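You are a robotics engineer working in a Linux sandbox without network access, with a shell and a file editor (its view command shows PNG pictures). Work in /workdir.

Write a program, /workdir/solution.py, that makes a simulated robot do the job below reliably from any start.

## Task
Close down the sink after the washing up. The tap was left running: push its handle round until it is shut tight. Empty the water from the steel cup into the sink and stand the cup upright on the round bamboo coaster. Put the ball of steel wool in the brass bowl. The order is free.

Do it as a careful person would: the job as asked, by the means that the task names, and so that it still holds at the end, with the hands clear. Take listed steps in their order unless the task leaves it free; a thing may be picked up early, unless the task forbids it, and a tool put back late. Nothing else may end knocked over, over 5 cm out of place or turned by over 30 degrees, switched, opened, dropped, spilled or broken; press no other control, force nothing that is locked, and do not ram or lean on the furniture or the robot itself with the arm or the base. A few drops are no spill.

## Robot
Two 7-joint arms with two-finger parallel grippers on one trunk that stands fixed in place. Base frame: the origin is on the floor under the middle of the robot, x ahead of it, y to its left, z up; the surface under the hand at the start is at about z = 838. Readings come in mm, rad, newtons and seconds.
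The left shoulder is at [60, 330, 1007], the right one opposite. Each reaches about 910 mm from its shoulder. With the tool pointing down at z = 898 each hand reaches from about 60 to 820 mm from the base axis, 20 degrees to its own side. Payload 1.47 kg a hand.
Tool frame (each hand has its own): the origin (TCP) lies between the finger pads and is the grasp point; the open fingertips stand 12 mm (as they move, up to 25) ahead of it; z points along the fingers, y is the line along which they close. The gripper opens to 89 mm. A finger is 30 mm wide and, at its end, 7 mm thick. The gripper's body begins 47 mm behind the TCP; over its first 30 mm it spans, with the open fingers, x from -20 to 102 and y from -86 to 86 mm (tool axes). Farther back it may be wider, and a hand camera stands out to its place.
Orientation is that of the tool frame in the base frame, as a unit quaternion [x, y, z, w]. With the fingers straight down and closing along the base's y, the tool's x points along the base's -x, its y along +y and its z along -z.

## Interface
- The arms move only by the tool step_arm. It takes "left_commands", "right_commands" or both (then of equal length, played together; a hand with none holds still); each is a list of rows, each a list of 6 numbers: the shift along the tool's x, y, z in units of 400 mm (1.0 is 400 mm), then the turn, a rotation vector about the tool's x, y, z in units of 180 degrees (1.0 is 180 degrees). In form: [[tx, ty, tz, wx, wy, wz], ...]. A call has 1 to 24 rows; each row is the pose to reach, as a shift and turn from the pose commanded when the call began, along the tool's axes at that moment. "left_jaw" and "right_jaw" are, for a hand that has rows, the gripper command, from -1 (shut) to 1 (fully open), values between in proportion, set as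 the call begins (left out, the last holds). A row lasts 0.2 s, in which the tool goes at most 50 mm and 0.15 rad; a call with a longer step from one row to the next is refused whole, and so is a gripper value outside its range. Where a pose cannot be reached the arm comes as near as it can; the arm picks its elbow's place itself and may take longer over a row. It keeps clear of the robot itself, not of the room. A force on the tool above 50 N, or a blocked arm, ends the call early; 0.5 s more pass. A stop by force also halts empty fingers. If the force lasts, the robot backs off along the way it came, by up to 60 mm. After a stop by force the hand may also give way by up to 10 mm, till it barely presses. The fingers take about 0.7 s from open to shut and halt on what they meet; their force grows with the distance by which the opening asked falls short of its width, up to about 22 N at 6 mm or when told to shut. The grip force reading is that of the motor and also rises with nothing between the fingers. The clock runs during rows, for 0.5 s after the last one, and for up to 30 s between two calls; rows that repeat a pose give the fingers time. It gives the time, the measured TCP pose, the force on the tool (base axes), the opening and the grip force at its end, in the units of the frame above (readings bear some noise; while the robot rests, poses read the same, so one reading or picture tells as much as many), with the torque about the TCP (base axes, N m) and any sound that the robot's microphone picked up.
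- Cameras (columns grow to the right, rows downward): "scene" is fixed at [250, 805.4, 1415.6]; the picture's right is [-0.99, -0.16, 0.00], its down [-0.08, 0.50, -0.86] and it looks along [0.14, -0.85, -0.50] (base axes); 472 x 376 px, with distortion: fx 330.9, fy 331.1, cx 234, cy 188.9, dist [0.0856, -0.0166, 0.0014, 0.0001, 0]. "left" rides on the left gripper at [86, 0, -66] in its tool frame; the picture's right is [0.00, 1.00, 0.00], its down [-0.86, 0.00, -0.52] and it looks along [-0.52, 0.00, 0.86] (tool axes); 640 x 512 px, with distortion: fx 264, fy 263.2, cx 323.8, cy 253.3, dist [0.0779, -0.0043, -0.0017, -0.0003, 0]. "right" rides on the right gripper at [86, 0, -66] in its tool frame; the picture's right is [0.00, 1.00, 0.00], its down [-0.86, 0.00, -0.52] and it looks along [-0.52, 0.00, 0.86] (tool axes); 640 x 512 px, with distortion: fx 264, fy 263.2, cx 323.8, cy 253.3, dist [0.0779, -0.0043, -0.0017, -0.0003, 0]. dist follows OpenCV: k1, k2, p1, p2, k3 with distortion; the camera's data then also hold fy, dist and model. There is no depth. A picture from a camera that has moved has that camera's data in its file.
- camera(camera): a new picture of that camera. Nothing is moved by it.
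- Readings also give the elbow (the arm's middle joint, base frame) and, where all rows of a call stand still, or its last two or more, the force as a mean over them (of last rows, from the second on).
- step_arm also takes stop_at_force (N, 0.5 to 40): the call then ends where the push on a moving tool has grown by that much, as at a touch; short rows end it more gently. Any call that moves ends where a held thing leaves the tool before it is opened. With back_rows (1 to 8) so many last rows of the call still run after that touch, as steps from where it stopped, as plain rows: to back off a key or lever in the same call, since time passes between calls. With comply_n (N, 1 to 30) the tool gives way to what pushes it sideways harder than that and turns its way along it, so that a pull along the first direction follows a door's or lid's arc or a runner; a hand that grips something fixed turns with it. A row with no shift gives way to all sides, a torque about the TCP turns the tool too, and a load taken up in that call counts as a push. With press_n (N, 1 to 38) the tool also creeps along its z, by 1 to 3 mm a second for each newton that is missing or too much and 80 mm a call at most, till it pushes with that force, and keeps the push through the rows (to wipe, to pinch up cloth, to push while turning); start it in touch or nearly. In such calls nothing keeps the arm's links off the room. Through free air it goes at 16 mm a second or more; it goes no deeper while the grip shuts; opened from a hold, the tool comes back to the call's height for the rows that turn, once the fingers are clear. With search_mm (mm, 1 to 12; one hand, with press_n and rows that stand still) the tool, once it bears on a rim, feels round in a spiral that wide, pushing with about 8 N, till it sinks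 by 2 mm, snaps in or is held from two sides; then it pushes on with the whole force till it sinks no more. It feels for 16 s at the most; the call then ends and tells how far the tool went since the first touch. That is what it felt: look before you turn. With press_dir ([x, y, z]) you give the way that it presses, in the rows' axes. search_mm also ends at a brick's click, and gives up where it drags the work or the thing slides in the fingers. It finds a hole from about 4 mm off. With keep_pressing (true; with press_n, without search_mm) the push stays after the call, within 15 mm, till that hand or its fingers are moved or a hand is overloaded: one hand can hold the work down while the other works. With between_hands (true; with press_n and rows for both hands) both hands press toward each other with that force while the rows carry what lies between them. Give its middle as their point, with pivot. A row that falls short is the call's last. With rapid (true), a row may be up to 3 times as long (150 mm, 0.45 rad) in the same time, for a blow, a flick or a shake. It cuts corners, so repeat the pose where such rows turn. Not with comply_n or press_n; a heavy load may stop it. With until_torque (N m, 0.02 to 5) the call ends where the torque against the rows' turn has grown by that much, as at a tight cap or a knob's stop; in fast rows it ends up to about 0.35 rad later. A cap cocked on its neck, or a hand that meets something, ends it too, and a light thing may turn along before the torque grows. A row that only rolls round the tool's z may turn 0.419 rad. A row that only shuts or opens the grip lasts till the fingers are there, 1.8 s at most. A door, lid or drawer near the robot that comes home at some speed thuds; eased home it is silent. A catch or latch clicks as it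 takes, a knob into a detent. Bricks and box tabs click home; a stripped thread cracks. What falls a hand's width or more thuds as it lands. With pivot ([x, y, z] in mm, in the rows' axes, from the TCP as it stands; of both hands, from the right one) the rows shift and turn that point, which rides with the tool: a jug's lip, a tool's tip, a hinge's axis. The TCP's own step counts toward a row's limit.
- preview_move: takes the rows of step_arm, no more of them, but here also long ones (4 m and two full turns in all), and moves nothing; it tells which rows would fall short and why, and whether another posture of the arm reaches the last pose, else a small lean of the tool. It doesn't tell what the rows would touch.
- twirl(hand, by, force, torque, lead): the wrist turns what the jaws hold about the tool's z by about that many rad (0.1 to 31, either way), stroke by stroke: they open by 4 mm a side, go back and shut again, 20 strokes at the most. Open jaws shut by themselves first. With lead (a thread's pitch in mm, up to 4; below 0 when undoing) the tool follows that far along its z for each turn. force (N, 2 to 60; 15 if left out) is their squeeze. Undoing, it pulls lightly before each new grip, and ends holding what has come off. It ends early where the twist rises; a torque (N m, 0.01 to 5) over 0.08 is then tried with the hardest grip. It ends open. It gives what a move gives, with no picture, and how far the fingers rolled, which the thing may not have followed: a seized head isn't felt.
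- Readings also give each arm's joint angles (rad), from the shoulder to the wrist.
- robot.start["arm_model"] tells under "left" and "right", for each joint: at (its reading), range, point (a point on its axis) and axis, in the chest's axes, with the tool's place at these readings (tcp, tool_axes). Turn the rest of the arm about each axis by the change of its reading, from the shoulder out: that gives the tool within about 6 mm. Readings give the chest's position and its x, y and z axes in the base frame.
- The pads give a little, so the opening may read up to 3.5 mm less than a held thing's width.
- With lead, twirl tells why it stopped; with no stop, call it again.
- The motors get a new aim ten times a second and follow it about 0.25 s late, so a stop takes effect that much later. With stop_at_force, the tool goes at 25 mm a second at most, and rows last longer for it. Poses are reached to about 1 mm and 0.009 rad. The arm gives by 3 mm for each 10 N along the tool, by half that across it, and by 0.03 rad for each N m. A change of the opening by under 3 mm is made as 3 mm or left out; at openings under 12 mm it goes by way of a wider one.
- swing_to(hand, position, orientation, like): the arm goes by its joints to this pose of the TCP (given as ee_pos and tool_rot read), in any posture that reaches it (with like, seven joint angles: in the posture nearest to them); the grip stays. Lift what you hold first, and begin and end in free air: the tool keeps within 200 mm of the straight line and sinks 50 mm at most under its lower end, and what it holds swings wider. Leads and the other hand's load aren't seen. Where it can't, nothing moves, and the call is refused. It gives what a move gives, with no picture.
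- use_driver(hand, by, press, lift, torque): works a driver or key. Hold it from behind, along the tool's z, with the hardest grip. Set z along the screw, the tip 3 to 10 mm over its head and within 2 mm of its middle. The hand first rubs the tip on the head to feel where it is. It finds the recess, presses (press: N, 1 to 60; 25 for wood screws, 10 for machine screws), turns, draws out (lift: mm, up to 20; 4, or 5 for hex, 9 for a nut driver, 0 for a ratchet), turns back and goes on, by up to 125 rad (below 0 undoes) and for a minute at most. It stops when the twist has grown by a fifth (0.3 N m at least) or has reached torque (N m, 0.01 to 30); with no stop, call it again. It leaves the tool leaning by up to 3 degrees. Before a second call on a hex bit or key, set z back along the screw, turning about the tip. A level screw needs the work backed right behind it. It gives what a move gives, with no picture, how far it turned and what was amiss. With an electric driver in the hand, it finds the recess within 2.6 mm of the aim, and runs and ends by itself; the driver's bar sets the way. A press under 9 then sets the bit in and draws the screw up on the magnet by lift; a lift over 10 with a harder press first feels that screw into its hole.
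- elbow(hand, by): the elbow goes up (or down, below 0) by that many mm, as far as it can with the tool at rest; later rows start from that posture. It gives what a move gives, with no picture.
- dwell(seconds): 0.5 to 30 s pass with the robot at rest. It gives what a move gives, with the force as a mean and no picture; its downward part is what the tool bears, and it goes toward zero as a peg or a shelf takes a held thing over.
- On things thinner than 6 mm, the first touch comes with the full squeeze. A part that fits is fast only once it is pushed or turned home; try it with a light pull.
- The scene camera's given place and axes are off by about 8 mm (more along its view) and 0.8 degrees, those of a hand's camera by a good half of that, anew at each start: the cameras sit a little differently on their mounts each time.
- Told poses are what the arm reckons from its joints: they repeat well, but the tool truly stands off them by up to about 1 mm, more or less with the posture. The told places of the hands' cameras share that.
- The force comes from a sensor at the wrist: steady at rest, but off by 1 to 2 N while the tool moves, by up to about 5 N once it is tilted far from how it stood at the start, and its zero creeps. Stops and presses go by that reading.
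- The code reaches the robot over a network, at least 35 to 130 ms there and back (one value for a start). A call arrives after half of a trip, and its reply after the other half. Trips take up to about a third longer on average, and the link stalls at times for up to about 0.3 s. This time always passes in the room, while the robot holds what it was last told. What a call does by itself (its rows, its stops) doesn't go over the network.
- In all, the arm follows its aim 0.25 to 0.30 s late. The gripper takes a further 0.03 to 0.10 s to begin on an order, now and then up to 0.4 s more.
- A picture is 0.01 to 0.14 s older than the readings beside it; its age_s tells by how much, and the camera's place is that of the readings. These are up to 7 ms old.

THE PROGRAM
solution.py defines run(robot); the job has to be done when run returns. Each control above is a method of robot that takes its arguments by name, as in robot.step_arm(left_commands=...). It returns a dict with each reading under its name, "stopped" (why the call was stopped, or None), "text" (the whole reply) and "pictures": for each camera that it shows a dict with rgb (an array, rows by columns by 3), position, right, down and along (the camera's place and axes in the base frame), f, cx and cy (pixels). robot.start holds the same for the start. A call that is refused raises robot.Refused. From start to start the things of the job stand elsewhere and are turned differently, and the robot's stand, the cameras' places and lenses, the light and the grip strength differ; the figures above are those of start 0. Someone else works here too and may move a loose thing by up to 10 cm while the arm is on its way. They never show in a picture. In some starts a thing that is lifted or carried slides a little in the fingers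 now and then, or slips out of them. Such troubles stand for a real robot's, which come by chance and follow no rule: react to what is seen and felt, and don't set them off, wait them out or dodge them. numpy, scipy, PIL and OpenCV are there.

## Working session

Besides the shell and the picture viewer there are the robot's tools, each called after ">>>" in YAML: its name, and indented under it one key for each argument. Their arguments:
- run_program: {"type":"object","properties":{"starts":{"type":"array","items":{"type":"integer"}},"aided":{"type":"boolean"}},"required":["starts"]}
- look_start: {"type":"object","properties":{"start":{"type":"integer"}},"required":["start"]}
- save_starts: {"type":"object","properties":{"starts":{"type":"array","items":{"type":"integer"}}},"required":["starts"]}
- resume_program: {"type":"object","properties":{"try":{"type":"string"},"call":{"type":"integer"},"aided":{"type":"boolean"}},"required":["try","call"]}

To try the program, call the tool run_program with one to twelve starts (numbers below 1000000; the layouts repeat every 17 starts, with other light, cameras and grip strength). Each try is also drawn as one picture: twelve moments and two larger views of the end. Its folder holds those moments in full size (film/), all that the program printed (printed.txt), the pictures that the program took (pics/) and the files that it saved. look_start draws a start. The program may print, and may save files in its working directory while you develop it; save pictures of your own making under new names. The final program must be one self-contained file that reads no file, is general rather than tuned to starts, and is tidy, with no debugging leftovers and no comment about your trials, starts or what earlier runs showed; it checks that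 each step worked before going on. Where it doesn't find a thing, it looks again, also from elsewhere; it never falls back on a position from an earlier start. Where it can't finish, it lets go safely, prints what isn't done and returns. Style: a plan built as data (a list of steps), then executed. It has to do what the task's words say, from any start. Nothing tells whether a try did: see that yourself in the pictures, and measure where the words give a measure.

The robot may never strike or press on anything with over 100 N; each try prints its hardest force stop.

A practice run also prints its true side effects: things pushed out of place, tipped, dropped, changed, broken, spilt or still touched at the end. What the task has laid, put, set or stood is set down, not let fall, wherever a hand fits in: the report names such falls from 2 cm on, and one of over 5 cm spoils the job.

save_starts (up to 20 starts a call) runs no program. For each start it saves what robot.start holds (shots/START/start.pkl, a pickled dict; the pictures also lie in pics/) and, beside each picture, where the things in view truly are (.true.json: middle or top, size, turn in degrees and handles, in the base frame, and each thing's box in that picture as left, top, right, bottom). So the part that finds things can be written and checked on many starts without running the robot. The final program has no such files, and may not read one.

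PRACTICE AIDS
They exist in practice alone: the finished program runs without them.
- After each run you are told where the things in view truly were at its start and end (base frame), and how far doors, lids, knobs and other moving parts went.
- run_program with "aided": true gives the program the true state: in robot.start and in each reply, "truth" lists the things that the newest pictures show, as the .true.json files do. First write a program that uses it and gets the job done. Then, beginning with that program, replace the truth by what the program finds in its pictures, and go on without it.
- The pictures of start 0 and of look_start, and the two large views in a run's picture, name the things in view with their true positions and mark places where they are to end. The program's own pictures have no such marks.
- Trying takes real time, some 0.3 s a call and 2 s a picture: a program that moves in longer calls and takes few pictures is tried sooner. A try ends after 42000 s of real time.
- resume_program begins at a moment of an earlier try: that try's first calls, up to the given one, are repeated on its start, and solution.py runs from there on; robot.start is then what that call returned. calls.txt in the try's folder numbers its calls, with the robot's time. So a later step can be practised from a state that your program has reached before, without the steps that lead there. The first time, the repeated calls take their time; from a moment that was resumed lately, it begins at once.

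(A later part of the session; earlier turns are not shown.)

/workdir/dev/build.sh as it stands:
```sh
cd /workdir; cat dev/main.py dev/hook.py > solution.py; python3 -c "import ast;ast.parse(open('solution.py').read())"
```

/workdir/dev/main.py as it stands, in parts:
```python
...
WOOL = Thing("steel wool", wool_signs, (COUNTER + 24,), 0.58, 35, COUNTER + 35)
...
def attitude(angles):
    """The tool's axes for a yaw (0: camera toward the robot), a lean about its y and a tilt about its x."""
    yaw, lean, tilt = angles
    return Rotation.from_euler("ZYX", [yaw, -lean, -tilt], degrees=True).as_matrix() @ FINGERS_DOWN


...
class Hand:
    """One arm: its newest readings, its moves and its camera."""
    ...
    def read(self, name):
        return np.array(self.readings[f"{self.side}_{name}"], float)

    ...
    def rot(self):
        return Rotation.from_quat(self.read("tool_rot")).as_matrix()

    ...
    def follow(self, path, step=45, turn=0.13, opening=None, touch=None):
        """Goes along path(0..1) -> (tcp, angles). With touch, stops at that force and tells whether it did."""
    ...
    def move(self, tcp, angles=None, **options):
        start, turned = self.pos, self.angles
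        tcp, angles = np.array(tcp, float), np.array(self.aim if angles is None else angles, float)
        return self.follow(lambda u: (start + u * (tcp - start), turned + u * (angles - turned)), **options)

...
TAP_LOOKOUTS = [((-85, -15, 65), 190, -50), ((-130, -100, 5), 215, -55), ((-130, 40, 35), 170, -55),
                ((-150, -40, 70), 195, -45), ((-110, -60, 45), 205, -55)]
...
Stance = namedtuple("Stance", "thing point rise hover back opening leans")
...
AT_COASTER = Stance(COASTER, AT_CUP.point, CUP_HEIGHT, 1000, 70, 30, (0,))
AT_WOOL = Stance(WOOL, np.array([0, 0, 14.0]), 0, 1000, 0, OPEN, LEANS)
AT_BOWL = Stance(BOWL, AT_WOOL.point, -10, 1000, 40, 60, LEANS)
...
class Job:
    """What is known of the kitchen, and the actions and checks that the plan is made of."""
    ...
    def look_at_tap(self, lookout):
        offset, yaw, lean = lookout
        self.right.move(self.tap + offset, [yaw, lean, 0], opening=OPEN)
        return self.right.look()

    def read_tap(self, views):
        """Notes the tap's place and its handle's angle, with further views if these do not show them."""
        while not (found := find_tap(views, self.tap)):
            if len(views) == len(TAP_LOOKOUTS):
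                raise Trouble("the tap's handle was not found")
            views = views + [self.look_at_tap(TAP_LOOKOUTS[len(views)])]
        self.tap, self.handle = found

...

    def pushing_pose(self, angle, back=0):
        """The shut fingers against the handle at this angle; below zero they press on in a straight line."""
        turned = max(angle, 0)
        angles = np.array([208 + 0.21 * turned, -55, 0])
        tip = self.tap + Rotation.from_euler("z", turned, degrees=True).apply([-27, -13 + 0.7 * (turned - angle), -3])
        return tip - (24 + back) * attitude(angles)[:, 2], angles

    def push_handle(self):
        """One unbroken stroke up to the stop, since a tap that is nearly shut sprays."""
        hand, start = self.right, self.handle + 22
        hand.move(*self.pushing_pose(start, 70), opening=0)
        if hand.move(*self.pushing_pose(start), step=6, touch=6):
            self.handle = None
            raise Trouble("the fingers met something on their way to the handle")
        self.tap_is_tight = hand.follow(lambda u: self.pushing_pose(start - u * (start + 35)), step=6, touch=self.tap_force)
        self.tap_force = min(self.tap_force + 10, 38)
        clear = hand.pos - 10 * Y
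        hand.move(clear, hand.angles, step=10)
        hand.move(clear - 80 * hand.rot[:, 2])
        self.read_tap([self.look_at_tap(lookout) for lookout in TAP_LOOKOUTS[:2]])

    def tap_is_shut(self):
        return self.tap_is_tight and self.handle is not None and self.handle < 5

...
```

```bash
cd /workdir && for r in runs/008_* runs/009_* runs/010_*; do echo $r; grep -A4 -m1 "^   tap" $r/log.txt | cut -c1-130; grep -m1 "   sink" $r/log.txt | cut -c1-30; done; head -30 runs/010_start45/calls.txt | cut -c1-250
```

```text
runs/008_start18
runs/008_start19
runs/008_start20
runs/008_start21
runs/008_start22
runs/008_start23
runs/008_start25
runs/008_start27
runs/009_start28
   tap [ 749.5 -203.  1040.5] 59.0 mount [-4.6 -1.8 -0.7  0.2 -0.2  0.1]
29.4 r 7 [ 703.6 -286.3 1092.3] [225.5 -55.2  -0.2] w 0.0 F [ 0.2 -0.2 -0.5] jaw 0   
33.3 r 14 [ 744.4 -245.7 1050.8] [224.8 -55.1  -0.1] w 0.0 F [ 0.9 -1.6  0.8]  6  
37.1 r 14 [ 705.6 -228.4 1051.5] [206.9 -54.6  -0.8] w 0.0 F [-0.7 -2.2  0.6]  20 stopped in row 14 (right hand): the forc 
38.5 r 4 [ 705.8 -237.7 1051.9] [206.9 -54.6  -0.8] w 0.0 F [ 0.2  0.1 -0.4]    
   sink [ 561. -205.    0.] ti
runs/009_start30
   tap [ 698.5 -254.5 1040.5] 59.0 mount [-2.8 -2.  -5.8 -0.3  0.  -0.3]
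28.5 r 7 [ 652.8 -337.2 1091.6] [225.8 -55.   -0.5] w 0.0 F [ 3.  -0.8  0.9] jaw 0   
32.3 r 14 [ 692.9 -298.4 1051.9] [224.9 -55.1   0. ] w 0.0 F [ 4.  -1.1  0.7]  6  
35.9 r 14 [ 655.4 -278.2 1051.9] [206.6 -55.1   0.2] w 0.0 F [ 4.7 -2.2  0.9]  20 stopped in row 13 (right hand): the forc 
37.4 r 4 [ 654.7 -287.  1050.7] [207.6 -55.1   0.3] w 0.0 F [ 4.1 -0.8 -0.2]    
   sink [ 512. -255.    0.] ti
runs/010_start31
   tap [ 749.5 -155.  1042. ] 58.0 mount [ 1.9 -0.7 -5.8 -0.1 -0.3  0.1]
30.8 r 7 [ 702.6 -239.  1092.6] [224.8 -55.1  -0.3] w 0.0 F [-0.1 -0.1  0.3] jaw 0   
34.6 r 14 [ 743.6 -198.2 1052.1] [224.6 -54.6   0. ] w 0.0 F [ 0.7 -1.8  0.2]  6  
38.3 r 14 [ 706.3 -178.  1054.1] [208.  -55.5  -0.4] w 0.0 F [ 0.2 -2.5  2.1]  20 stopped in row 13 (right hand): the forc 
39.7 r 4 [ 704.5 -187.1 1052.6] [207.9 -55.3  -0.1] w 0.0 F [ 0.1  0.1 -0.1]    
   sink [ 562. -155.    0.] ti
runs/010_start32
   tap [ 747.5 -204.5 1040.5] 60.0 mount [ 0.8 -2.2 -5.9  0.3  0.3 -0.1]
30.7 r 7 [ 702.  -287.4 1092.7] [225.1 -55.2   0. ] w 0.0 F [ 0.4  0.8 -0.1] jaw 0   
34.6 r 14 [ 743.5 -247.8 1050.5] [225.9 -54.8  -0.6] w 0.0 F [ 0.6 -1.2 -0.5]  6  
38.3 r 15 [ 703.5 -228.2 1052.7] [207.  -55.1   0.3] w 0.0 F [ 0.9 -1.5  1.5]  20 stopped in row 14 (right hand): the forc 
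39.8 r 4 [ 702.4 -237.3 1051.7] [207.4 -55.1   0.3] w 0.0 F [ 0.1  0.2 -0.1]    
   sink [ 561. -226.    0.] ti
runs/010_start33
   tap [ 749.  -205.5 1040. ] 58.0 mount [ 4.4 -0.5 -4.7 -0.   0.3 -0.4]
29.1 r 7 [ 701.9 -289.6 1091.4] [224.6 -55.2  -0.1] w 0.0 F [ 0.3 -0.2  0. ] jaw 0   
32.9 r 14 [ 743.  -248.  1050.8] [224.8 -55.2   0.1] w 0.0 F [ 0.7 -0.9  0.3]  6  
36.8 r 14 [ 705.  -228.3 1052.1] [207.3 -55.   -1.3] w 0.0 F [-0.6 -1.9  0.3]  20 stopped in row 14 (right hand): the forc 
38.2 r 4 [ 705.3 -237.2 1051.9] [207.  -55.   -1.1] w 0.0 F [ 0.4 -0.2 -0.1]    
   sink [ 559. -205.    0.] ti
runs/010_start34
   tap [ 699.5 -203.  1040.5] 59.0 mount [  0.2  -1.1 -12.6   0.   -0.1   0.5]
28.2 r 7 [ 654.7 -285.3 1091.6] [225.5 -54.7  -0.4] w 0.0 F [ 0.2 -0.3  0. ] jaw 0   
31.9 r 14 [ 694.3 -245.5 1051.5] [224.8 -55.3   0.3] w 0.0 F [ 0.4 -1.4  0.6]  6  
35.5 r 14 [ 655.6 -227.7 1052.6] [207.8 -54.8  -0.3] w 0.0 F [-1.5 -3.   2.8]  20 stopped in row 13 (right hand): the forc 
36.9 r 4 [ 654.4 -237.1 1051.6] [208.2 -54.8  -0.3] w 0.0 F [ 0.1 -0.4  0.1]    
   sink [ 509. -206.    0.] ti
runs/010_start41
   tap [ 848.5 -306.  1040. ] 58.0 mount [ 3.4 -0.4 -2.4  0.1  0.1 -0.3]
29.2 r 7 [ 801.3 -388.2 1090.6] [224.3 -55.1   0.5] w 0.0 F [ 0.3  0.4 -0.1] jaw 0   
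33.1 r 14 [ 840.7 -352.4 1053. ] [224.9 -54.9  -0.3] w 0.0 F [ 1.3 -0.3 -0.1]  6 stopped in row 14 (right hand): the forc 
34.5 l 4 [ 519.9  130.2 1110. ] [ 8.4 -7.9 -0.2] w 88.8 F [ 0.  -0.2  0. ] jaw 89.0   
35.7 l 3 [ 519.9  130.2 1110. ] [ 8.4 -7.9 -0.2] w 88.8 F [-0.1 -0.3  0. ]    
   sink [ 662. -304.    0.] ti
runs/010_start45
   tap [ 746.5 -205.  1041.5] 59.0 mount [ 1.9 -0.   2.9  0.3 -0.  -0.1]
29.5 r 7 [ 700.7 -288.  1092.6] [225.3 -55.1  -0. ] w 0.0 F [-0.3 -0.4 -0.2] jaw 0   
33.3 r 14 [ 739.5 -250.1 1055.3] [225.  -55.1   0.1] w 0.0 F [-0.2  0.   0.5]  6 stopped in row 14 (right hand): the forc 
34.7 l 4 [ 420.5  234.5 1110.1] [16.9 -8.2 -0.1] w 88.8 F [ 0.1 -0.2 -0.3] jaw 89.0   
35.9 l 3 [ 419.6  235.3 1110.4] [17.  -8.1 -0.2] w 88.8 F [ 0.1 -0.3 -0.1]    
   sink [ 562. -205.    0.] ti
1 2.8 s step_arm
2 2.9 s camera
3 5.9 s step_arm
4 6.0 s camera
5 10.0 s step_arm
6 10.0 s camera
7 15.9 s step_arm
8 16.0 s camera
9 19.0 s step_arm
10 19.0 s camera
11 21.2 s step_arm
12 21.3 s camera
13 24.1 s step_arm
14 24.1 s camera
15 26.1 s step_arm
16 26.2 s camera
17 29.5 s step_arm
18 33.3 s step_arm
19 34.7 s step_arm
20 35.9 s step_arm
21 37.3 s step_arm
22 39.9 s step_arm
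23 39.9 s camera
24 42.9 s step_arm
25 43.0 s camera
26 45.2 s step_arm
27 45.3 s camera
28 47.9 s step_arm
29 47.9 s camera
30 49.7 s step_armgrep: runs/008_start18/log.txt: No such file or directory
grep: runs/008_start18/log.txt: No such file or directory
grep: runs/008_start19/log.txt: No such file or directory
grep: runs/008_start19/log.txt: No such file or directory
grep: runs/008_start20/log.txt: No such file or directory
grep: runs/008_start20/log.txt: No such file or directory
grep: runs/008_start21/log.txt: No such file or directory
grep: runs/008_start21/log.txt: No such file or directory
grep: runs/008_start22/log.txt: No such file or directory
grep: runs/008_start22/log.txt: No such file or directory
grep: runs/008_start23/log.txt: No such file or directory
grep: runs/008_start23/log.txt: No such file or directory
grep: runs/008_start25/log.txt: No such file or directory
grep: runs/008_start25/log.txt: No such file or directory
grep: runs/008_start27/log.txt: No such file or directory
grep: runs/008_start27/log.txt: No such file or directory
```

```bash
cd /workdir && cat runs/010_start31/printed.txt && sed -n '28,400p' runs/010_start31/log.txt | cut -c1-120
```

```text
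All done.
39.7 r 4 [ 704.5 -187.1 1052.6] [207.9 -55.3  -0.1] w 0.0 F [ 0.1  0.1 -0.1]    
41.3 r 4 [ 648.2 -219.4 1100. ] [208.3 -55.3  -0.2] w 0.0 F [ 0.3 -0.2 -0.2]    
43.0 r 5 [ 664.8 -170.  1107.8] [189.3 -50.1   0.5] w 88.8 F [ 0.1 -0.3 -0.1] jaw 89.0   
   picture 10
45.0 r 6 [ 619.8 -255.5 1045.7] [215.6 -55.   -0.3] w 88.8 F [ 0.4 -0.5 -0.6] jaw 89.0   
   picture 11
   tap [ 751.  -155.  1040.5] -1.0 mount [ 1.9 -0.7 -5.8 -0.1 -0.3  0.1]
46.5 r 3 [ 599.3 -269.6 1063.7] [215.7 -54.9  -0.4] w 88.8 F [-0.2  0.3  0.1]    
49.4 r 11 [ 330.2 -444.9 1180.4] [180.1  -0.    0.2] w 88.8 F [ 0.2  0.1 -0.1] jaw 89.0   
   angles steel cup [28.2  0.   0. ] room 147
51.3 l 6 [ 357.9  152.8 1029.6] [28.   0.1 -0.2] w 88.8 F [ 0.   0.  -0.2]    
   picture 12
     find steel cup 1 0.65 [339. 189. 943.] 
     find bamboo coaster 1 0.85 [415.5 349.5 844. ] 
     find brass bowl 1 0.60 [586.5 324.  884. ] NO
     find steel wool 1 0.70 [582.  175.5 862. ] 
   angles steel cup [28.2  0.   0. ] room 147
53.1 l 3 [ 358.2  153.2 1029.8] [28.   0.1 -0.2] w 88.8 F [ 0.1  0.  -0.1]    
54.8 l 5 [358.4 153.7 975.7] [28.2 -0.2  0.3] w 36.0 F [-0.5 -0.1 -0.2] jaw 36   
   picture 13
     find steel cup 1 0.41 [339. 189. 943.] NO
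56.4 l 4 [ 357.5  152.9 1030.1] [28.2  0.1  0. ] w 36.0 F [ 0.2 -0.3 -0.3]    
   angles steel cup [28.2  0.   0. ] room 147
57.7 l 3 [ 358.6  153.2 1029.9] [28.2  0.1  0. ] w 36.0 F [-0.4  0.  -0.4]    
   picture 14
     find steel cup 1 0.64 [339. 189. 943.] 
     find bamboo coaster 1 0.96 [415.5 351.  844. ] 
     find brass bowl 1 0.52 [580.5 318.  884. ] NO
     find steel wool 1 0.30 [322.5 160.5 862. ] NO
   angles steel cup [28.2  0.   0. ] room 148
59.5 l 3 [ 357.5  153.1 1030.1] [28.2  0.1  0. ] w 36.0 F [-0.1  0.1 -0.2]    
61.1 l 5 [357.9 153.5 976.2] [28.2  0.1  0. ] w 36.0 F [0.  0.2 0.4] jaw 36   
   picture 15
     find steel cup 1 0.44 [339. 189. 943.] NO
62.7 l 4 [ 358.7  153.7 1029.6] [28.2 -0.4 -0.2] w 36.0 F [-0.4 -0.1 -0.6]    
   angles steel cup [28.2  0.   0. ] room 148
64.0 l 3 [ 357.9  153.7 1030.6] [28.2  0.1  0. ] w 36.0 F [-0.3  0.  -0.5]    
   picture 16
     find steel cup 1 0.61 [337.5 186.  949. ] 
     find bamboo coaster 1 0.98 [415.5 349.5 844. ] 
     find brass bowl 1 0.54 [582.  319.5 884. ] NO
     find steel wool 1 0.29 [322.5 160.5 862. ] NO
   angles steel cup [27.6  0.   0. ] room 153
65.8 l 3 [ 357.3  150.3 1030.4] [28.2  0.1  0. ] w 36.0 F [-0.3 -0.2 -0.2]    
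67.3 l 4 [356.2 150.1 981.6] [28.2  0.  -0.1] w 36.0 F [-0.4  0.  -0.3] jaw 36   
   picture 17
     find steel cup 1 0.55 [336. 186. 949.] 
70.7 l 13 [356.7 149.4 930.2] [28.2 -0.2  0.3] w 36.0 F [-0.6  0.  -0.2]  4  
72.6 l 4 [356.6 149.2 930.5] [28.2 -0.3  0.2] w 6.0 F [-0.6 -0.7  0.8] jaw 0   
74.9 l 8 [ 356.3  150.4 1009.5] [27.7 -0.1  0.2] w 6.0 F [-0.3  0.  -2.2]    
   picture 18
   rim [  3.8  40.2 -14.5] 0.55
78.7 l 14 [ 538.  -115.3  999.3] [30.4  0.3 -0.3] w 6.0 F [-0.5  0.1 -2.6]    
   picture 19
   rim [  2.6  42.4 -13. ] 0.55
80.2 l 3 [ 533.4 -116.4 1002.3] [29.9 -0.4  0.1] w 6.0 F [-0.2  0.2 -2.7]    
   weigh 2.3
85.6 l 17 [ 547.7 -120.7  993.2] [30.3  0.3 49.7] w 6.0 F [-0.3 -0.3 -2.5]    
90.3 l 13 [530.2 -90.5 987.6] [29.5  0.  77.8] w 6.0 F [ 0.   0.2 -2.4]    
93.5 l 13 [ 508.2  -55.2 1105.4] [ 30.   -0.3 105.1] w 5.6 F [-1.  -0.1 -1.5]    
97.3 l 3 [ 509.6  -55.1 1104.8] [ 30.    0.3 105.1] w 5.6 F [-0.1 -0.2 -1.3]    
101.4 l 17 [ 534.3 -115.9 1002.1] [30.3 -0.1 -0. ] w 5.6 F [-1.   0.3 -1.7]    
   weigh 2.0
   picture 20
   rim [  2.6  42.5 -13. ] 0.55
   angles bamboo coaster [28.1  0.   0. ] room 82
104.9 l 5 [ 513.9  -97.5 1059.8] [30.3 -0.1 -0. ] w 5.6 F [-0.8  0.1 -2. ]    
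109.1 l 18 [ 501.7  346.7 1060.9] [28.   0.3 -0.2] w 5.6 F [-0.3  0.1 -1.5]    
   picture 21
     find bamboo coaster 1 1.03 [415.5 348.  844. ] 
     find brass bowl 1 0.88 [583.5 321.  884. ] 
     find steel wool 1 0.79 [574.5 174.  862. ] 
   angles bamboo coaster [27.9  0.   0. ] room 81
   picture 22
   rim [  3.2  41.3 -13. ] 0.55
111.1 l 3 [ 501.7  346.2 1070.2] [27.9 -0.4  0.1] w 5.6 F [-0.5  0.1 -1.7]    
112.7 l 5 [ 437.8  313.5 1070.5] [28.4  0.1  0. ] w 5.6 F [-0.3  0.2 -1.6]    
115.0 l 8 [437.9 313.2 965.8] [27.9  0.   0. ] w 5.6 F [-0.6  0.  -1.5]    
118.2 l 17 [438.1 312.9 937.1] [28.  -0.1 -0. ] w 5.6 F [-0.8  0.  -1.7]  2 stopped in row 13 (left hand): the force 
120.1 l 4 [438.3 312.8 937.2] [28.  -0.1 -0. ] w 30.0 F [-0.4  0.  -0.5] jaw 30   
121.9 l 6 [438. 313. 997.] [28.  0.  0.] w 30.0 F [-0.7  0.3 -0.7]    
123.2 l 3 [ 437.8  312.7 1030.6] [28.  0.  0.] w 88.8 F [-0.1  0.1 -0.7] jaw 89.0   
   picture 23
     find steel cup 1 0.56 [418.5 346.5 949. ] 
     find bamboo coaster 1 0.37 [603. 315. 844.] NO
   angles steel wool [28.1  0.   0. ] room 37
125.9 l 7 [574.5 174.  999.5] [28.4 -0.2 -0.1] w 88.8 F [-0.4  0.6 -0.3]    
   picture 24
     find steel cup 1 0.27 [478.5 163.5 943. ] NO
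     find bamboo coaster 1 0.45 [418.5 337.5 844. ] NO
     find brass bowl 1 0.80 [580.5 318.  884. ] 
     find steel wool 1 0.86 [574.5 174.  862. ] 
   angles steel wool [28.1  0.   0. ] room 34
128.0 l 3 [574.4 174.1 999.5] [28.   0.3  0.1] w 88.8 F [-0.7  0.3 -0.2]    
129.6 l 5 [574.8 174.6 924.9] [27.9 -0.2 -0.2] w 88.8 F [-0.5  0.3 -0.5] jaw 89.0   
   picture 25
     find steel wool 1 0.70 [619.5 222.  862. ] 
131.2 l 4 [ 574.1  173.5 1001. ] [28.4  0.   0. ] w 88.8 F [-0.5  0.2 -0.9]    
   angles steel wool [28.1  0.   0. ] room 34
132.7 l 3 [574.3 173.7 999.5] [28.5 -0.1 -0. ] w 88.8 F [-0.2  0.7 -0.9]    
   picture 26
     find steel cup 1 0.28 [478.5 163.5 943. ] NO
     find bamboo coaster 1 0.44 [577.5 364.5 844. ] NO
     find brass bowl 1 0.80 [580.5 318.  884. ] 
     find steel wool 1 0.78 [613.5 217.5 862. ] 
   angles steel wool [323.5  10.    0. ] room 16
138.5 l 22 [ 593.   196.4 1000. ] [175.8   4.5  -0.1] w 88.8 F [-0.4  0.2 -0.5]    
143.5 l 22 [ 611.8  219.7 1000.2] [323.3   9.7   0.2] w 88.8 F [-0.5  0.4 -0.4]    
   picture 27
     find steel cup 1 0.32 [513. 228. 943.] NO
     find bamboo coaster 1 0.52 [594. 309. 844.] NO
     find brass bowl 1 0.91 [583.5 322.5 884. ] 
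     find steel wool 1 0.83 [613.5 219.  862. ] 
   angles steel wool [323.7  10.    0. ] room 17
145.5 l 3 [ 611.8  220.4 1000.1] [323.7  10.   -0.1] w 88.8 F [-0.2  0.1 -0.9]    
147.1 l 5 [611.9 220.4 925.9] [323.7  10.   -0.1] w 88.8 F [-0.2  0.3 -0.2] jaw 89.0   
   picture 28
     find steel wool 1 0.78 [618.  214.5 862. ] 
150.5 l 13 [611.2 219.3 875.1] [323.3  10.3   0.2] w 88.8 F [-0.2  0.3 -0.6]  4  
152.4 l 4 [611.1 219.8 877.2] [323.3   9.9   0.2] w 47.2 F [-0.3 -0.1  4.2] jaw 0   
154.8 l 9 [611.1 220.4 978.6] [323.2  10.1   0. ] w 42.8 F [-0.4  0.3 -0.8]    
   angles brass bowl [94.2 10.   0. ] room 25
160.1 l 22 [ 595.4  289.7 1008.9] [208.7  10.   -0.1] w 42.8 F [ 0.1  0.1 -0.6]    
165.1 l 22 [ 580.7  360.2 1040.1] [94.4  9.8  0.1] w 42.8 F [-0.3  0.2 -0.4]    
   picture 29
     find steel cup 1 0.74 [418.5 345.  949. ] 
     find bamboo coaster 1 0.39 [567.  346.5 844. ] NO
     find brass bowl 1 0.95 [585.  319.5 884. ] 
   angles brass bowl [93.9 10.   0. ] room 26
167.2 l 4 [ 585.5  316.6 1040.1] [94.4 10.3  0.2] w 42.8 F [-0.5 -0.3 -0.6]    
169.2 l 7 [585.  317.1 939.5] [93.9  9.8 -0.1] w 42.8 F [-0.3  0.2 -0.9]    
   picture 30
     find brass bowl 1 0.90 [586.5 319.5 884. ] 
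172.7 l 13 [584.6 316.7 909.1] [93.9  9.8 -0.1] w 42.8 F [ 0.   0.5 -0.7]  1.5  
175.4 l 13 [584.7 317.9 886.6] [94.4 10.3 -0. ] w 42.8 F [-0.6  0.9  0.1]  1.5 stopped in row 11 (left hand): the force 
176.9 l 4 [585.  317.3 898.1] [94.4 10.3 -0. ] w 42.8 F [ 0.   0.5 -0.8]    
178.5 l 4 [585.  317.1 898.3] [94.4 10.3 -0. ] w 58.0 F [ 0.   0.2 -0.2] jaw 58   
179.9 l 4 [585.  317.9 911.3] [94.4 10.3 -0. ] w 58.0 F [ 0.1  0.6 -0.8]    
181.6 l 4 [585.  317.9 911.2] [94.4 10.3 -0. ] w 75.2 F [ 0.   0.5 -0.5] jaw 75   
183.6 l 6 [584.9 317.8 971.9] [94.4 10.3 -0. ] w 75.2 F [ 0.   0.  -0.7]    
185.0 l 4 [ 584.7  318.2 1029.8] [94.4 10.2  0.1] w 88.8 F [-0.3  0.4 -1. ] jaw 89.0   
   picture 31
     find brass bowl 1 0.78 [583.5 318.  884. ] 
     find steel wool 1 0.75 [585.  322.5 872. ] 
187.6 l 8 [ 452.   366.2 1120.5] [ 60.1 -18.   -0.1] w 88.8 F [-0.4  0.7 -0.4]    
   picture 32
190.7 l 12 [ 452.2  174.6 1109.5] [128.5 -15.2  -0.3] w 88.8 F [-0.3  0.3 -0.2]    
   picture 33
194.7 l 16 [ 422.4  284.5 1111.3] [24.9 -7.8 -0.4] w 88.8 F [-0.3  0.5 -0.6]    
   picture 34
     find steel cup 3 0.69 [418.5 346.5 949. ] 
     find bamboo coaster 3 0.38 [411. 345. 844.] NO
     find brass bowl 3 0.79 [583.5 321.  884. ] 
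     find steel wool 3 0.76 [586.5 322.5 872. ] 
```

```bash
cd /workdir && cp solution.py dev/solution_010.py && cat dev/main.py > solution.py && cat >> solution.py <<'EOF'

def run(robot):
    np.set_printoptions(precision=2, suppress=True, linewidth=200)
    job = Job.__new__(Job)
    hand = job.right = Hand(robot, "right")
    hand.aim = np.array([225., -55, 0])
    job.tap = np.array([746.5, -205., 1041.5])
    def show(tag):
        hand.readings = robot.dwell(seconds=0.6)
        print(tag, hand.pos, hand.read("contact_force"), hand.read("wrist_torque"))
    show("begin")
    tcp, angles = job.pushing_pose(81)
    along = attitude(angles)[:, 2]
    side = np.array([0.707, -0.707, 0])
    for off in (14, 7):
        hand.move(tcp + off * side - 70 * along, angles)
        print(off, "touched", hand.move(tcp + off * side, angles, step=5, touch=3), tcp + off * side)
        show(f"off {off}")
    print("toward wall", hand.move(tcp + 7 * side + 30 * X, angles, step=3, touch=2.5))
    show("wall")
    hand.move(tcp + 7 * side, angles, step=5)
    hand.move(tcp + 7 * side - 70 * along, angles)
    hand.move(tcp - 20 * along, angles, step=10)
    for b in (12, 8, 6, 4, 2, 0):
        hand.move(tcp - b * along, angles, step=3)
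        show(f"back {b}")
    robot.camera(camera="scene"); robot.camera(camera="right")
EOF
```

```text
(no output)
```

>>> resume_program:
  try: "010_start45"
  call: 17

```text
start 45: the program ran to its end; ended at 69 s after 26 calls; force stops 0; side effects: tap is still touched; picture: runs/011_start45/film.png
truly, at the start (base frame, mm): kitchen tap middle [745.0, -212.0, 1033.0], turned to 55.0 degrees (shut 0.0, open 90.0); steel cup middle [352.0, 107.0, 891.0], turned 100.0 degrees; steel sink middle [560.0, -205.0, 755.0], turned -90.0 degrees; bamboo coaster middle [477.0, 272.0, 841.0], turned 80.0 degrees; steel scourer middle [680.0, 288.0, 855.0], turned 82.0 degrees; bell metal bowl middle [486.0, 403.0, 861.0], turned 120.0 degrees
truly, at the end (base frame, mm): kitchen tap middle [745.0, -212.0, 1033.0], turned to 55.1 degrees (shut 0.0, open 90.0); steel cup middle [352.0, 107.0, 891.0], turned 100.0 degrees; steel sink middle [560.0, -205.0, 755.0], turned -90.0 degrees; bamboo coaster middle [477.0, 272.0, 841.0], turned 80.0 degrees; steel scourer middle [680.0, 288.0, 855.0], turned 82.0 degrees; bell metal bowl middle [486.0, 403.0, 861.0], turned 120.0 degrees; kitchen right window bolt middle [771.0, -21.0, 1128.0], slid to 32.0 (shut 0.0, open 32.0); kitchen left window bolt middle [771.0, 82.0, 1128.0], slid to 32.0 (shut 0.0, open 32.0); white mug middle [627.0, 420.0, 887.0], turned 80.0 degrees; sponge middle [738.0, 155.0, 938.0]; dish soap dispenser middle [738.0, 155.0, 882.0], turned -90.0 degrees; white mug middle [724.0, 408.0, 887.0], turned -50.0 degrees; white mug middle [620.0, 540.0, 887.0], turned 90.0 degrees; wooden spatula middle [701.0, 540.0, 954.0], turned 91.0 degrees
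truly, parts that move: kitchen tap turns from 0 (shut) to 90 (open) degrees: 55 at the start, 55 to 55.1 on the way, 55.1 at the end; kitchen left window bolt slides from 0 (shut) to 32 (open) mm: 32 at the start, 32 to 32 on the way, 32 at the end; kitchen right window bolt slides from 0 (shut) to 32 (open) mm: 32 at the start, 32 to 32 on the way, 32 at the end; kitchen right window turns from 0 (shut) to 85 (open) degrees: 0 at the start, 0 to 0 on the way, 0 at the end
begin [ 700.7 -287.7 1092.2] [-0.2 -0.1  0. ] [ 0.04 -0.02 -0.01]
14 touched False [ 751.12 -257.5  1052.27]
off 14 [ 750.9 -257.3 1052.3] [-0.2 -0.3 -0.1] [ 0.06 -0.04 -0.01]
7 touched False [ 746.17 -252.55 1052.27]
off 7 [ 746.1 -252.8 1052.2] [ 0.  -0.4  0. ] [0.07 0.   0.02]
toward wall False
wall [ 776.  -253.1 1052.5] [-0.3 -0.3 -0.2] [ 0.07 -0.03 -0.01]
back 12 [ 734.2 -253.9 1059.5] [-0.2 -0.4 -0.2] [ 0.07 -0.05  0.  ]
back 8 [ 735.8 -252.6 1056.4] [-0.2  0.  -0.2] [ 0.05 -0.05 -0.03]
back 6 [ 738.1 -250.9 1055.4] [-0.2 -0.3  0.1] [ 0.04 -0.02  0.  ]
back 4 [ 738.9 -250.1 1055.5] [0.4 0.2 2.5] [ 0.08 -0.04 -0.03]
back 2 [ 739.6 -249.8 1055.3] [-2.2 -1.   3.9] [0.08 0.02 0.02]
back 0 [ 740.6 -249.4 1055.4] [-4.3 -2.2  8.5] [0.13 0.06 0.05]
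```

```bash
cd /workdir && grep -h -A1 "jaw 0" runs/010_*/log.txt runs/009_start30/log.txt | grep " l " | awk '{print}' | cut -c1-110 | grep -v "w [0-9]\.[0-9] " ; python3 - <<'EOF'
import re
p='dev/main.py'; s=open(p).read()
old=s[s.index("    def pushing_pose(self"):s.index("    def tap_is_shut(self)")]
new='''    def pushing_pose(self, angle, back=0):
        """The shut fingers against the handle at this angle; beyond the handle's arc they go on in a straight line."""
        turned = np.clip(angle, 0, max(self.handle, 0))
        angles = np.array([208 + 0.25 * turned, -55, 0])
        tip = self.tap + Rotation.from_euler("z", turned, degrees=True).apply([-27, -13 + 0.7 * (turned - angle), -4])
        return tip - (24 + back) * attitude(angles)[:, 2], angles

    def push_handle(self):
        """One unbroken stroke up to the stop, since a tap that is nearly shut sprays."""
        hand, first, last = self.right, self.handle + 30, -35
        hand.move(*self.pushing_pose(first, 70), opening=0)
        if not hand.move(*self.pushing_pose(first), step=6, touch=6):
            self.tap_is_tight = hand.follow(lambda u: self.pushing_pose(first + u * (last - first)),
                                            step=7, touch=self.tap_force)
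            self.tap_force = min(self.tap_force + 10, 38)
            hand.move(hand.pos - 10 * Y, hand.angles, step=10)
        hand.move(hand.pos - 80 * hand.rot[:, 2], hand.angles)
        self.read_tap([self.look_at_tap(lookout) for lookout in TAP_LOOKOUTS[:2]])

'''
s=s.replace(old,new)
s=s.replace("AT_WOOL = Stance(WOOL, np.array([0, 0, 14.0])","AT_WOOL = Stance(WOOL, np.array([0, 0, 8.0])")
open(p,'w').write(s)
EOF
python3 - <<'EOF'
import sys; sys.path.insert(0,'/workdir/dev')
import numpy as np, main as m
# rows of the stroke: must be one call
j=m.Job.__new__(m.Job); j.tap=np.zeros(3)
for h in (55,60,70,90):
    j.handle=h
    P=np.array([j.pushing_pose(a)[0] for a in np.linspace(h+30,-35,100)])
    print(h,np.linalg.norm(np.diff(P,axis=0),axis=1).sum()/7)
EOF
sh dev/build.sh
```

```text
152.4 l 4 [611.1 219.8 877.2] [323.3   9.9   0.2] w 47.2 F [-0.3 -0.1  4.2] jaw 0   
154.8 l 9 [611.1 220.4 978.6] [323.2  10.1   0. ] w 42.8 F [-0.4  0.3 -0.8]    
123.6 l 4 [582.7  62.9 876.5] [38.   0.1 -0.4] w 47.5 F [-2.1  0.7  7.3] jaw 0   
126.6 l 9 [582.3  62.3 979.5] [38.   0.1  0. ] w 43.6 F [-0.6 -0.1 -0.8]    
113.7 l 4 [610.5 133.3 877.1] [25.3  9.9  0.2] w 45.3 F [1.4 0.2 2.9] jaw 0   
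116.7 l 9 [609.  132.7 978.3] [25.1 10.1 -0.3] w 42.3 F [ 0.4  0.1 -0.8]    
115.0 l 4 [560.   91.6 876.8] [30.3  9.7  0.2] w 49.3 F [-0.3 -0.1  3. ] jaw 0   
117.4 l 9 [559.8  91.8 979.3] [30.2  9.9 -0.2] w 42.5 F [ 0.1 -0.1 -0.4]    
138.1 l 4 [644.2  32.1 877.5] [ 78.5 -10.1  -0.2] w 48.9 F [-0.3 -0.6  4.5] jaw 0   
155.7 l 4 [641.3  33.8 877.2] [ 77.7 -10.1   0.3] w 50.1 F [0.2 0.6 4.3] jaw 0   
158.1 l 9 [640.6  32.8 978.4] [ 77.9 -10.2  -0.1] w 41.7 F [-0.1 -0.3 -0.3]    
138.9 l 4 [683.  286.4 877.2] [70.5 10.5 -0.2] w 46.0 F [-0.1 -0.3  2.6] jaw 0   
141.3 l 9 [681.3 287.3 979.1] [70.5  9.8 -0.2] w 43.7 F [-0.1 -0.3 -0.4]    
112.8 l 4 [487.8  97.8 877.3] [36.3  0.3 -0.1] w 47.9 F [0.3 0.3 2.9] jaw 0   
115.2 l 9 [487.   98.1 979.6] [36.4 -0.1 -0.1] w 43.5 F [-0.3  0.8 -0.1]    
55 11.239356484668402
60 11.660048900507958
70 12.496994732832913
90 14.133268532314512
```

>>> run_program:
  starts: [41,45]

```text
start 41: the program ran to its end; ended at 149 s after 86 calls; force stops 1, the hardest at 50 N; side effects: none; picture: runs/012_start41/film.png
truly, at the start (base frame, mm): kitchen tap middle [845.0, -312.0, 1033.0], turned to 55.0 degrees (shut 0.0, open 90.0); steel cup middle [463.0, 8.0, 891.0], turned 155.0 degrees; steel sink middle [660.0, -305.0, 755.0], turned -90.0 degrees; bamboo coaster middle [516.0, 300.0, 841.0], turned -74.0 degrees; steel scourer middle [643.0, 30.0, 855.0], turned -94.0 degrees; bell metal bowl middle [581.0, 157.0, 861.0], turned 19.0 degrees
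truly, at the end (base frame, mm): kitchen tap middle [842.0, -305.0, 1033.0], turned to -0.0 degrees (shut 0.0, open 90.0); steel cup middle [519.0, 297.0, 897.0], turned 178.0 degrees; steel sink middle [660.0, -305.0, 755.0], turned -90.0 degrees; bamboo coaster middle [516.0, 300.0, 841.0], turned -74.0 degrees; steel scourer middle [589.0, 158.0, 865.0], turned -91.0 degrees; bell metal bowl middle [591.0, 159.0, 861.0], turned 17.0 degrees; white mug middle [727.0, 320.0, 887.0], turned 80.0 degrees; sponge middle [838.0, 55.0, 938.0]; kitchen left window bolt middle [871.0, -18.0, 1128.0], slid to 32.0 (shut 0.0, open 32.0); dish soap dispenser middle [838.0, 55.0, 882.0], turned -90.0 degrees; white mug middle [824.0, 308.0, 887.0], turned -50.0 degrees; white mug middle [720.0, 440.0, 887.0], turned 90.0 degrees
truly, parts that move: kitchen tap turns from 0 (shut) to 90 (open) degrees: 55 at the start, -0 to 55 on the way, -0 at the end; kitchen left window bolt slides from 0 (shut) to 32 (open) mm: 32 at the start, 32 to 32 on the way, 32 at the end; kitchen right window bolt slides from 0 (shut) to 32 (open) mm: 32 at the start, 32 to 32 on the way, 32 at the end; kitchen right window turns from 0 (shut) to 85 (open) degrees: 0 at the start, 0 to 0 on the way, 0 at the end
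All done.

start 45: the program ran to its end; ended at 284 s after 161 calls; force stops 0; side effects: none; picture: runs/012_start45/film.png
truly, at the start (base frame, mm): kitchen tap middle [745.0, -212.0, 1033.0], turned to 55.0 degrees (shut 0.0, open 90.0); steel cup middle [352.0, 107.0, 891.0], turned 100.0 degrees; steel sink middle [560.0, -205.0, 755.0], turned -90.0 degrees; bamboo coaster middle [477.0, 272.0, 841.0], turned 80.0 degrees; steel scourer middle [680.0, 288.0, 855.0], turned 82.0 degrees; bell metal bowl middle [486.0, 403.0, 861.0], turned 120.0 degrees
truly, at the end (base frame, mm): kitchen tap middle [742.0, -205.0, 1033.0], turned to -0.0 degrees (shut 0.0, open 90.0); steel cup middle [479.0, 269.0, 897.0], turned 111.0 degrees; steel sink middle [560.0, -205.0, 755.0], turned -90.0 degrees; bamboo coaster middle [477.0, 272.0, 841.0], turned 80.0 degrees; steel scourer middle [483.0, 406.0, 865.0], turned 7.0 degrees; bell metal bowl middle [480.0, 409.0, 861.0], turned 118.0 degrees; white mug middle [627.0, 420.0, 887.0], turned 80.0 degrees; sponge middle [738.0, 155.0, 938.0]; kitchen left window bolt middle [771.0, 82.0, 1128.0], slid to 32.0 (shut 0.0, open 32.0); dish soap dispenser middle [738.0, 155.0, 882.0], turned -90.0 degrees; white mug middle [724.0, 408.0, 887.0], turned -50.0 degrees; white mug middle [620.0, 540.0, 887.0], turned 90.0 degrees; kitchen right window bolt middle [771.0, -21.0, 1128.0], slid to 32.0 (shut 0.0, open 32.0); wooden spatula middle [701.0, 540.0, 954.0], turned 91.0 degrees
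truly, parts that move: kitchen tap turns from 0 (shut) to 90 (open) degrees: 55 at the start, -0 to 55 on the way, -0 at the end; kitchen left window bolt slides from 0 (shut) to 32 (open) mm: 32 at the start, 32 to 32 on the way, 32 at the end; kitchen right window bolt slides from 0 (shut) to 32 (open) mm: 32 at the start, 32 to 32 on the way, 32 at the end; kitchen right window turns from 0 (shut) to 85 (open) degrees: 0 at the start, 0 to 0 on the way, 0 at the end
Trouble: the steel wool was not found.
Trouble: the hand met something on its way down to the steel wool.
Trouble: the hand met something on its way down to the steel wool.
Trouble: the hand met something on its way down to the steel wool.
Trouble: the hand met something on its way down to the steel wool.
Not done: put the steel wool in the bowl.
```

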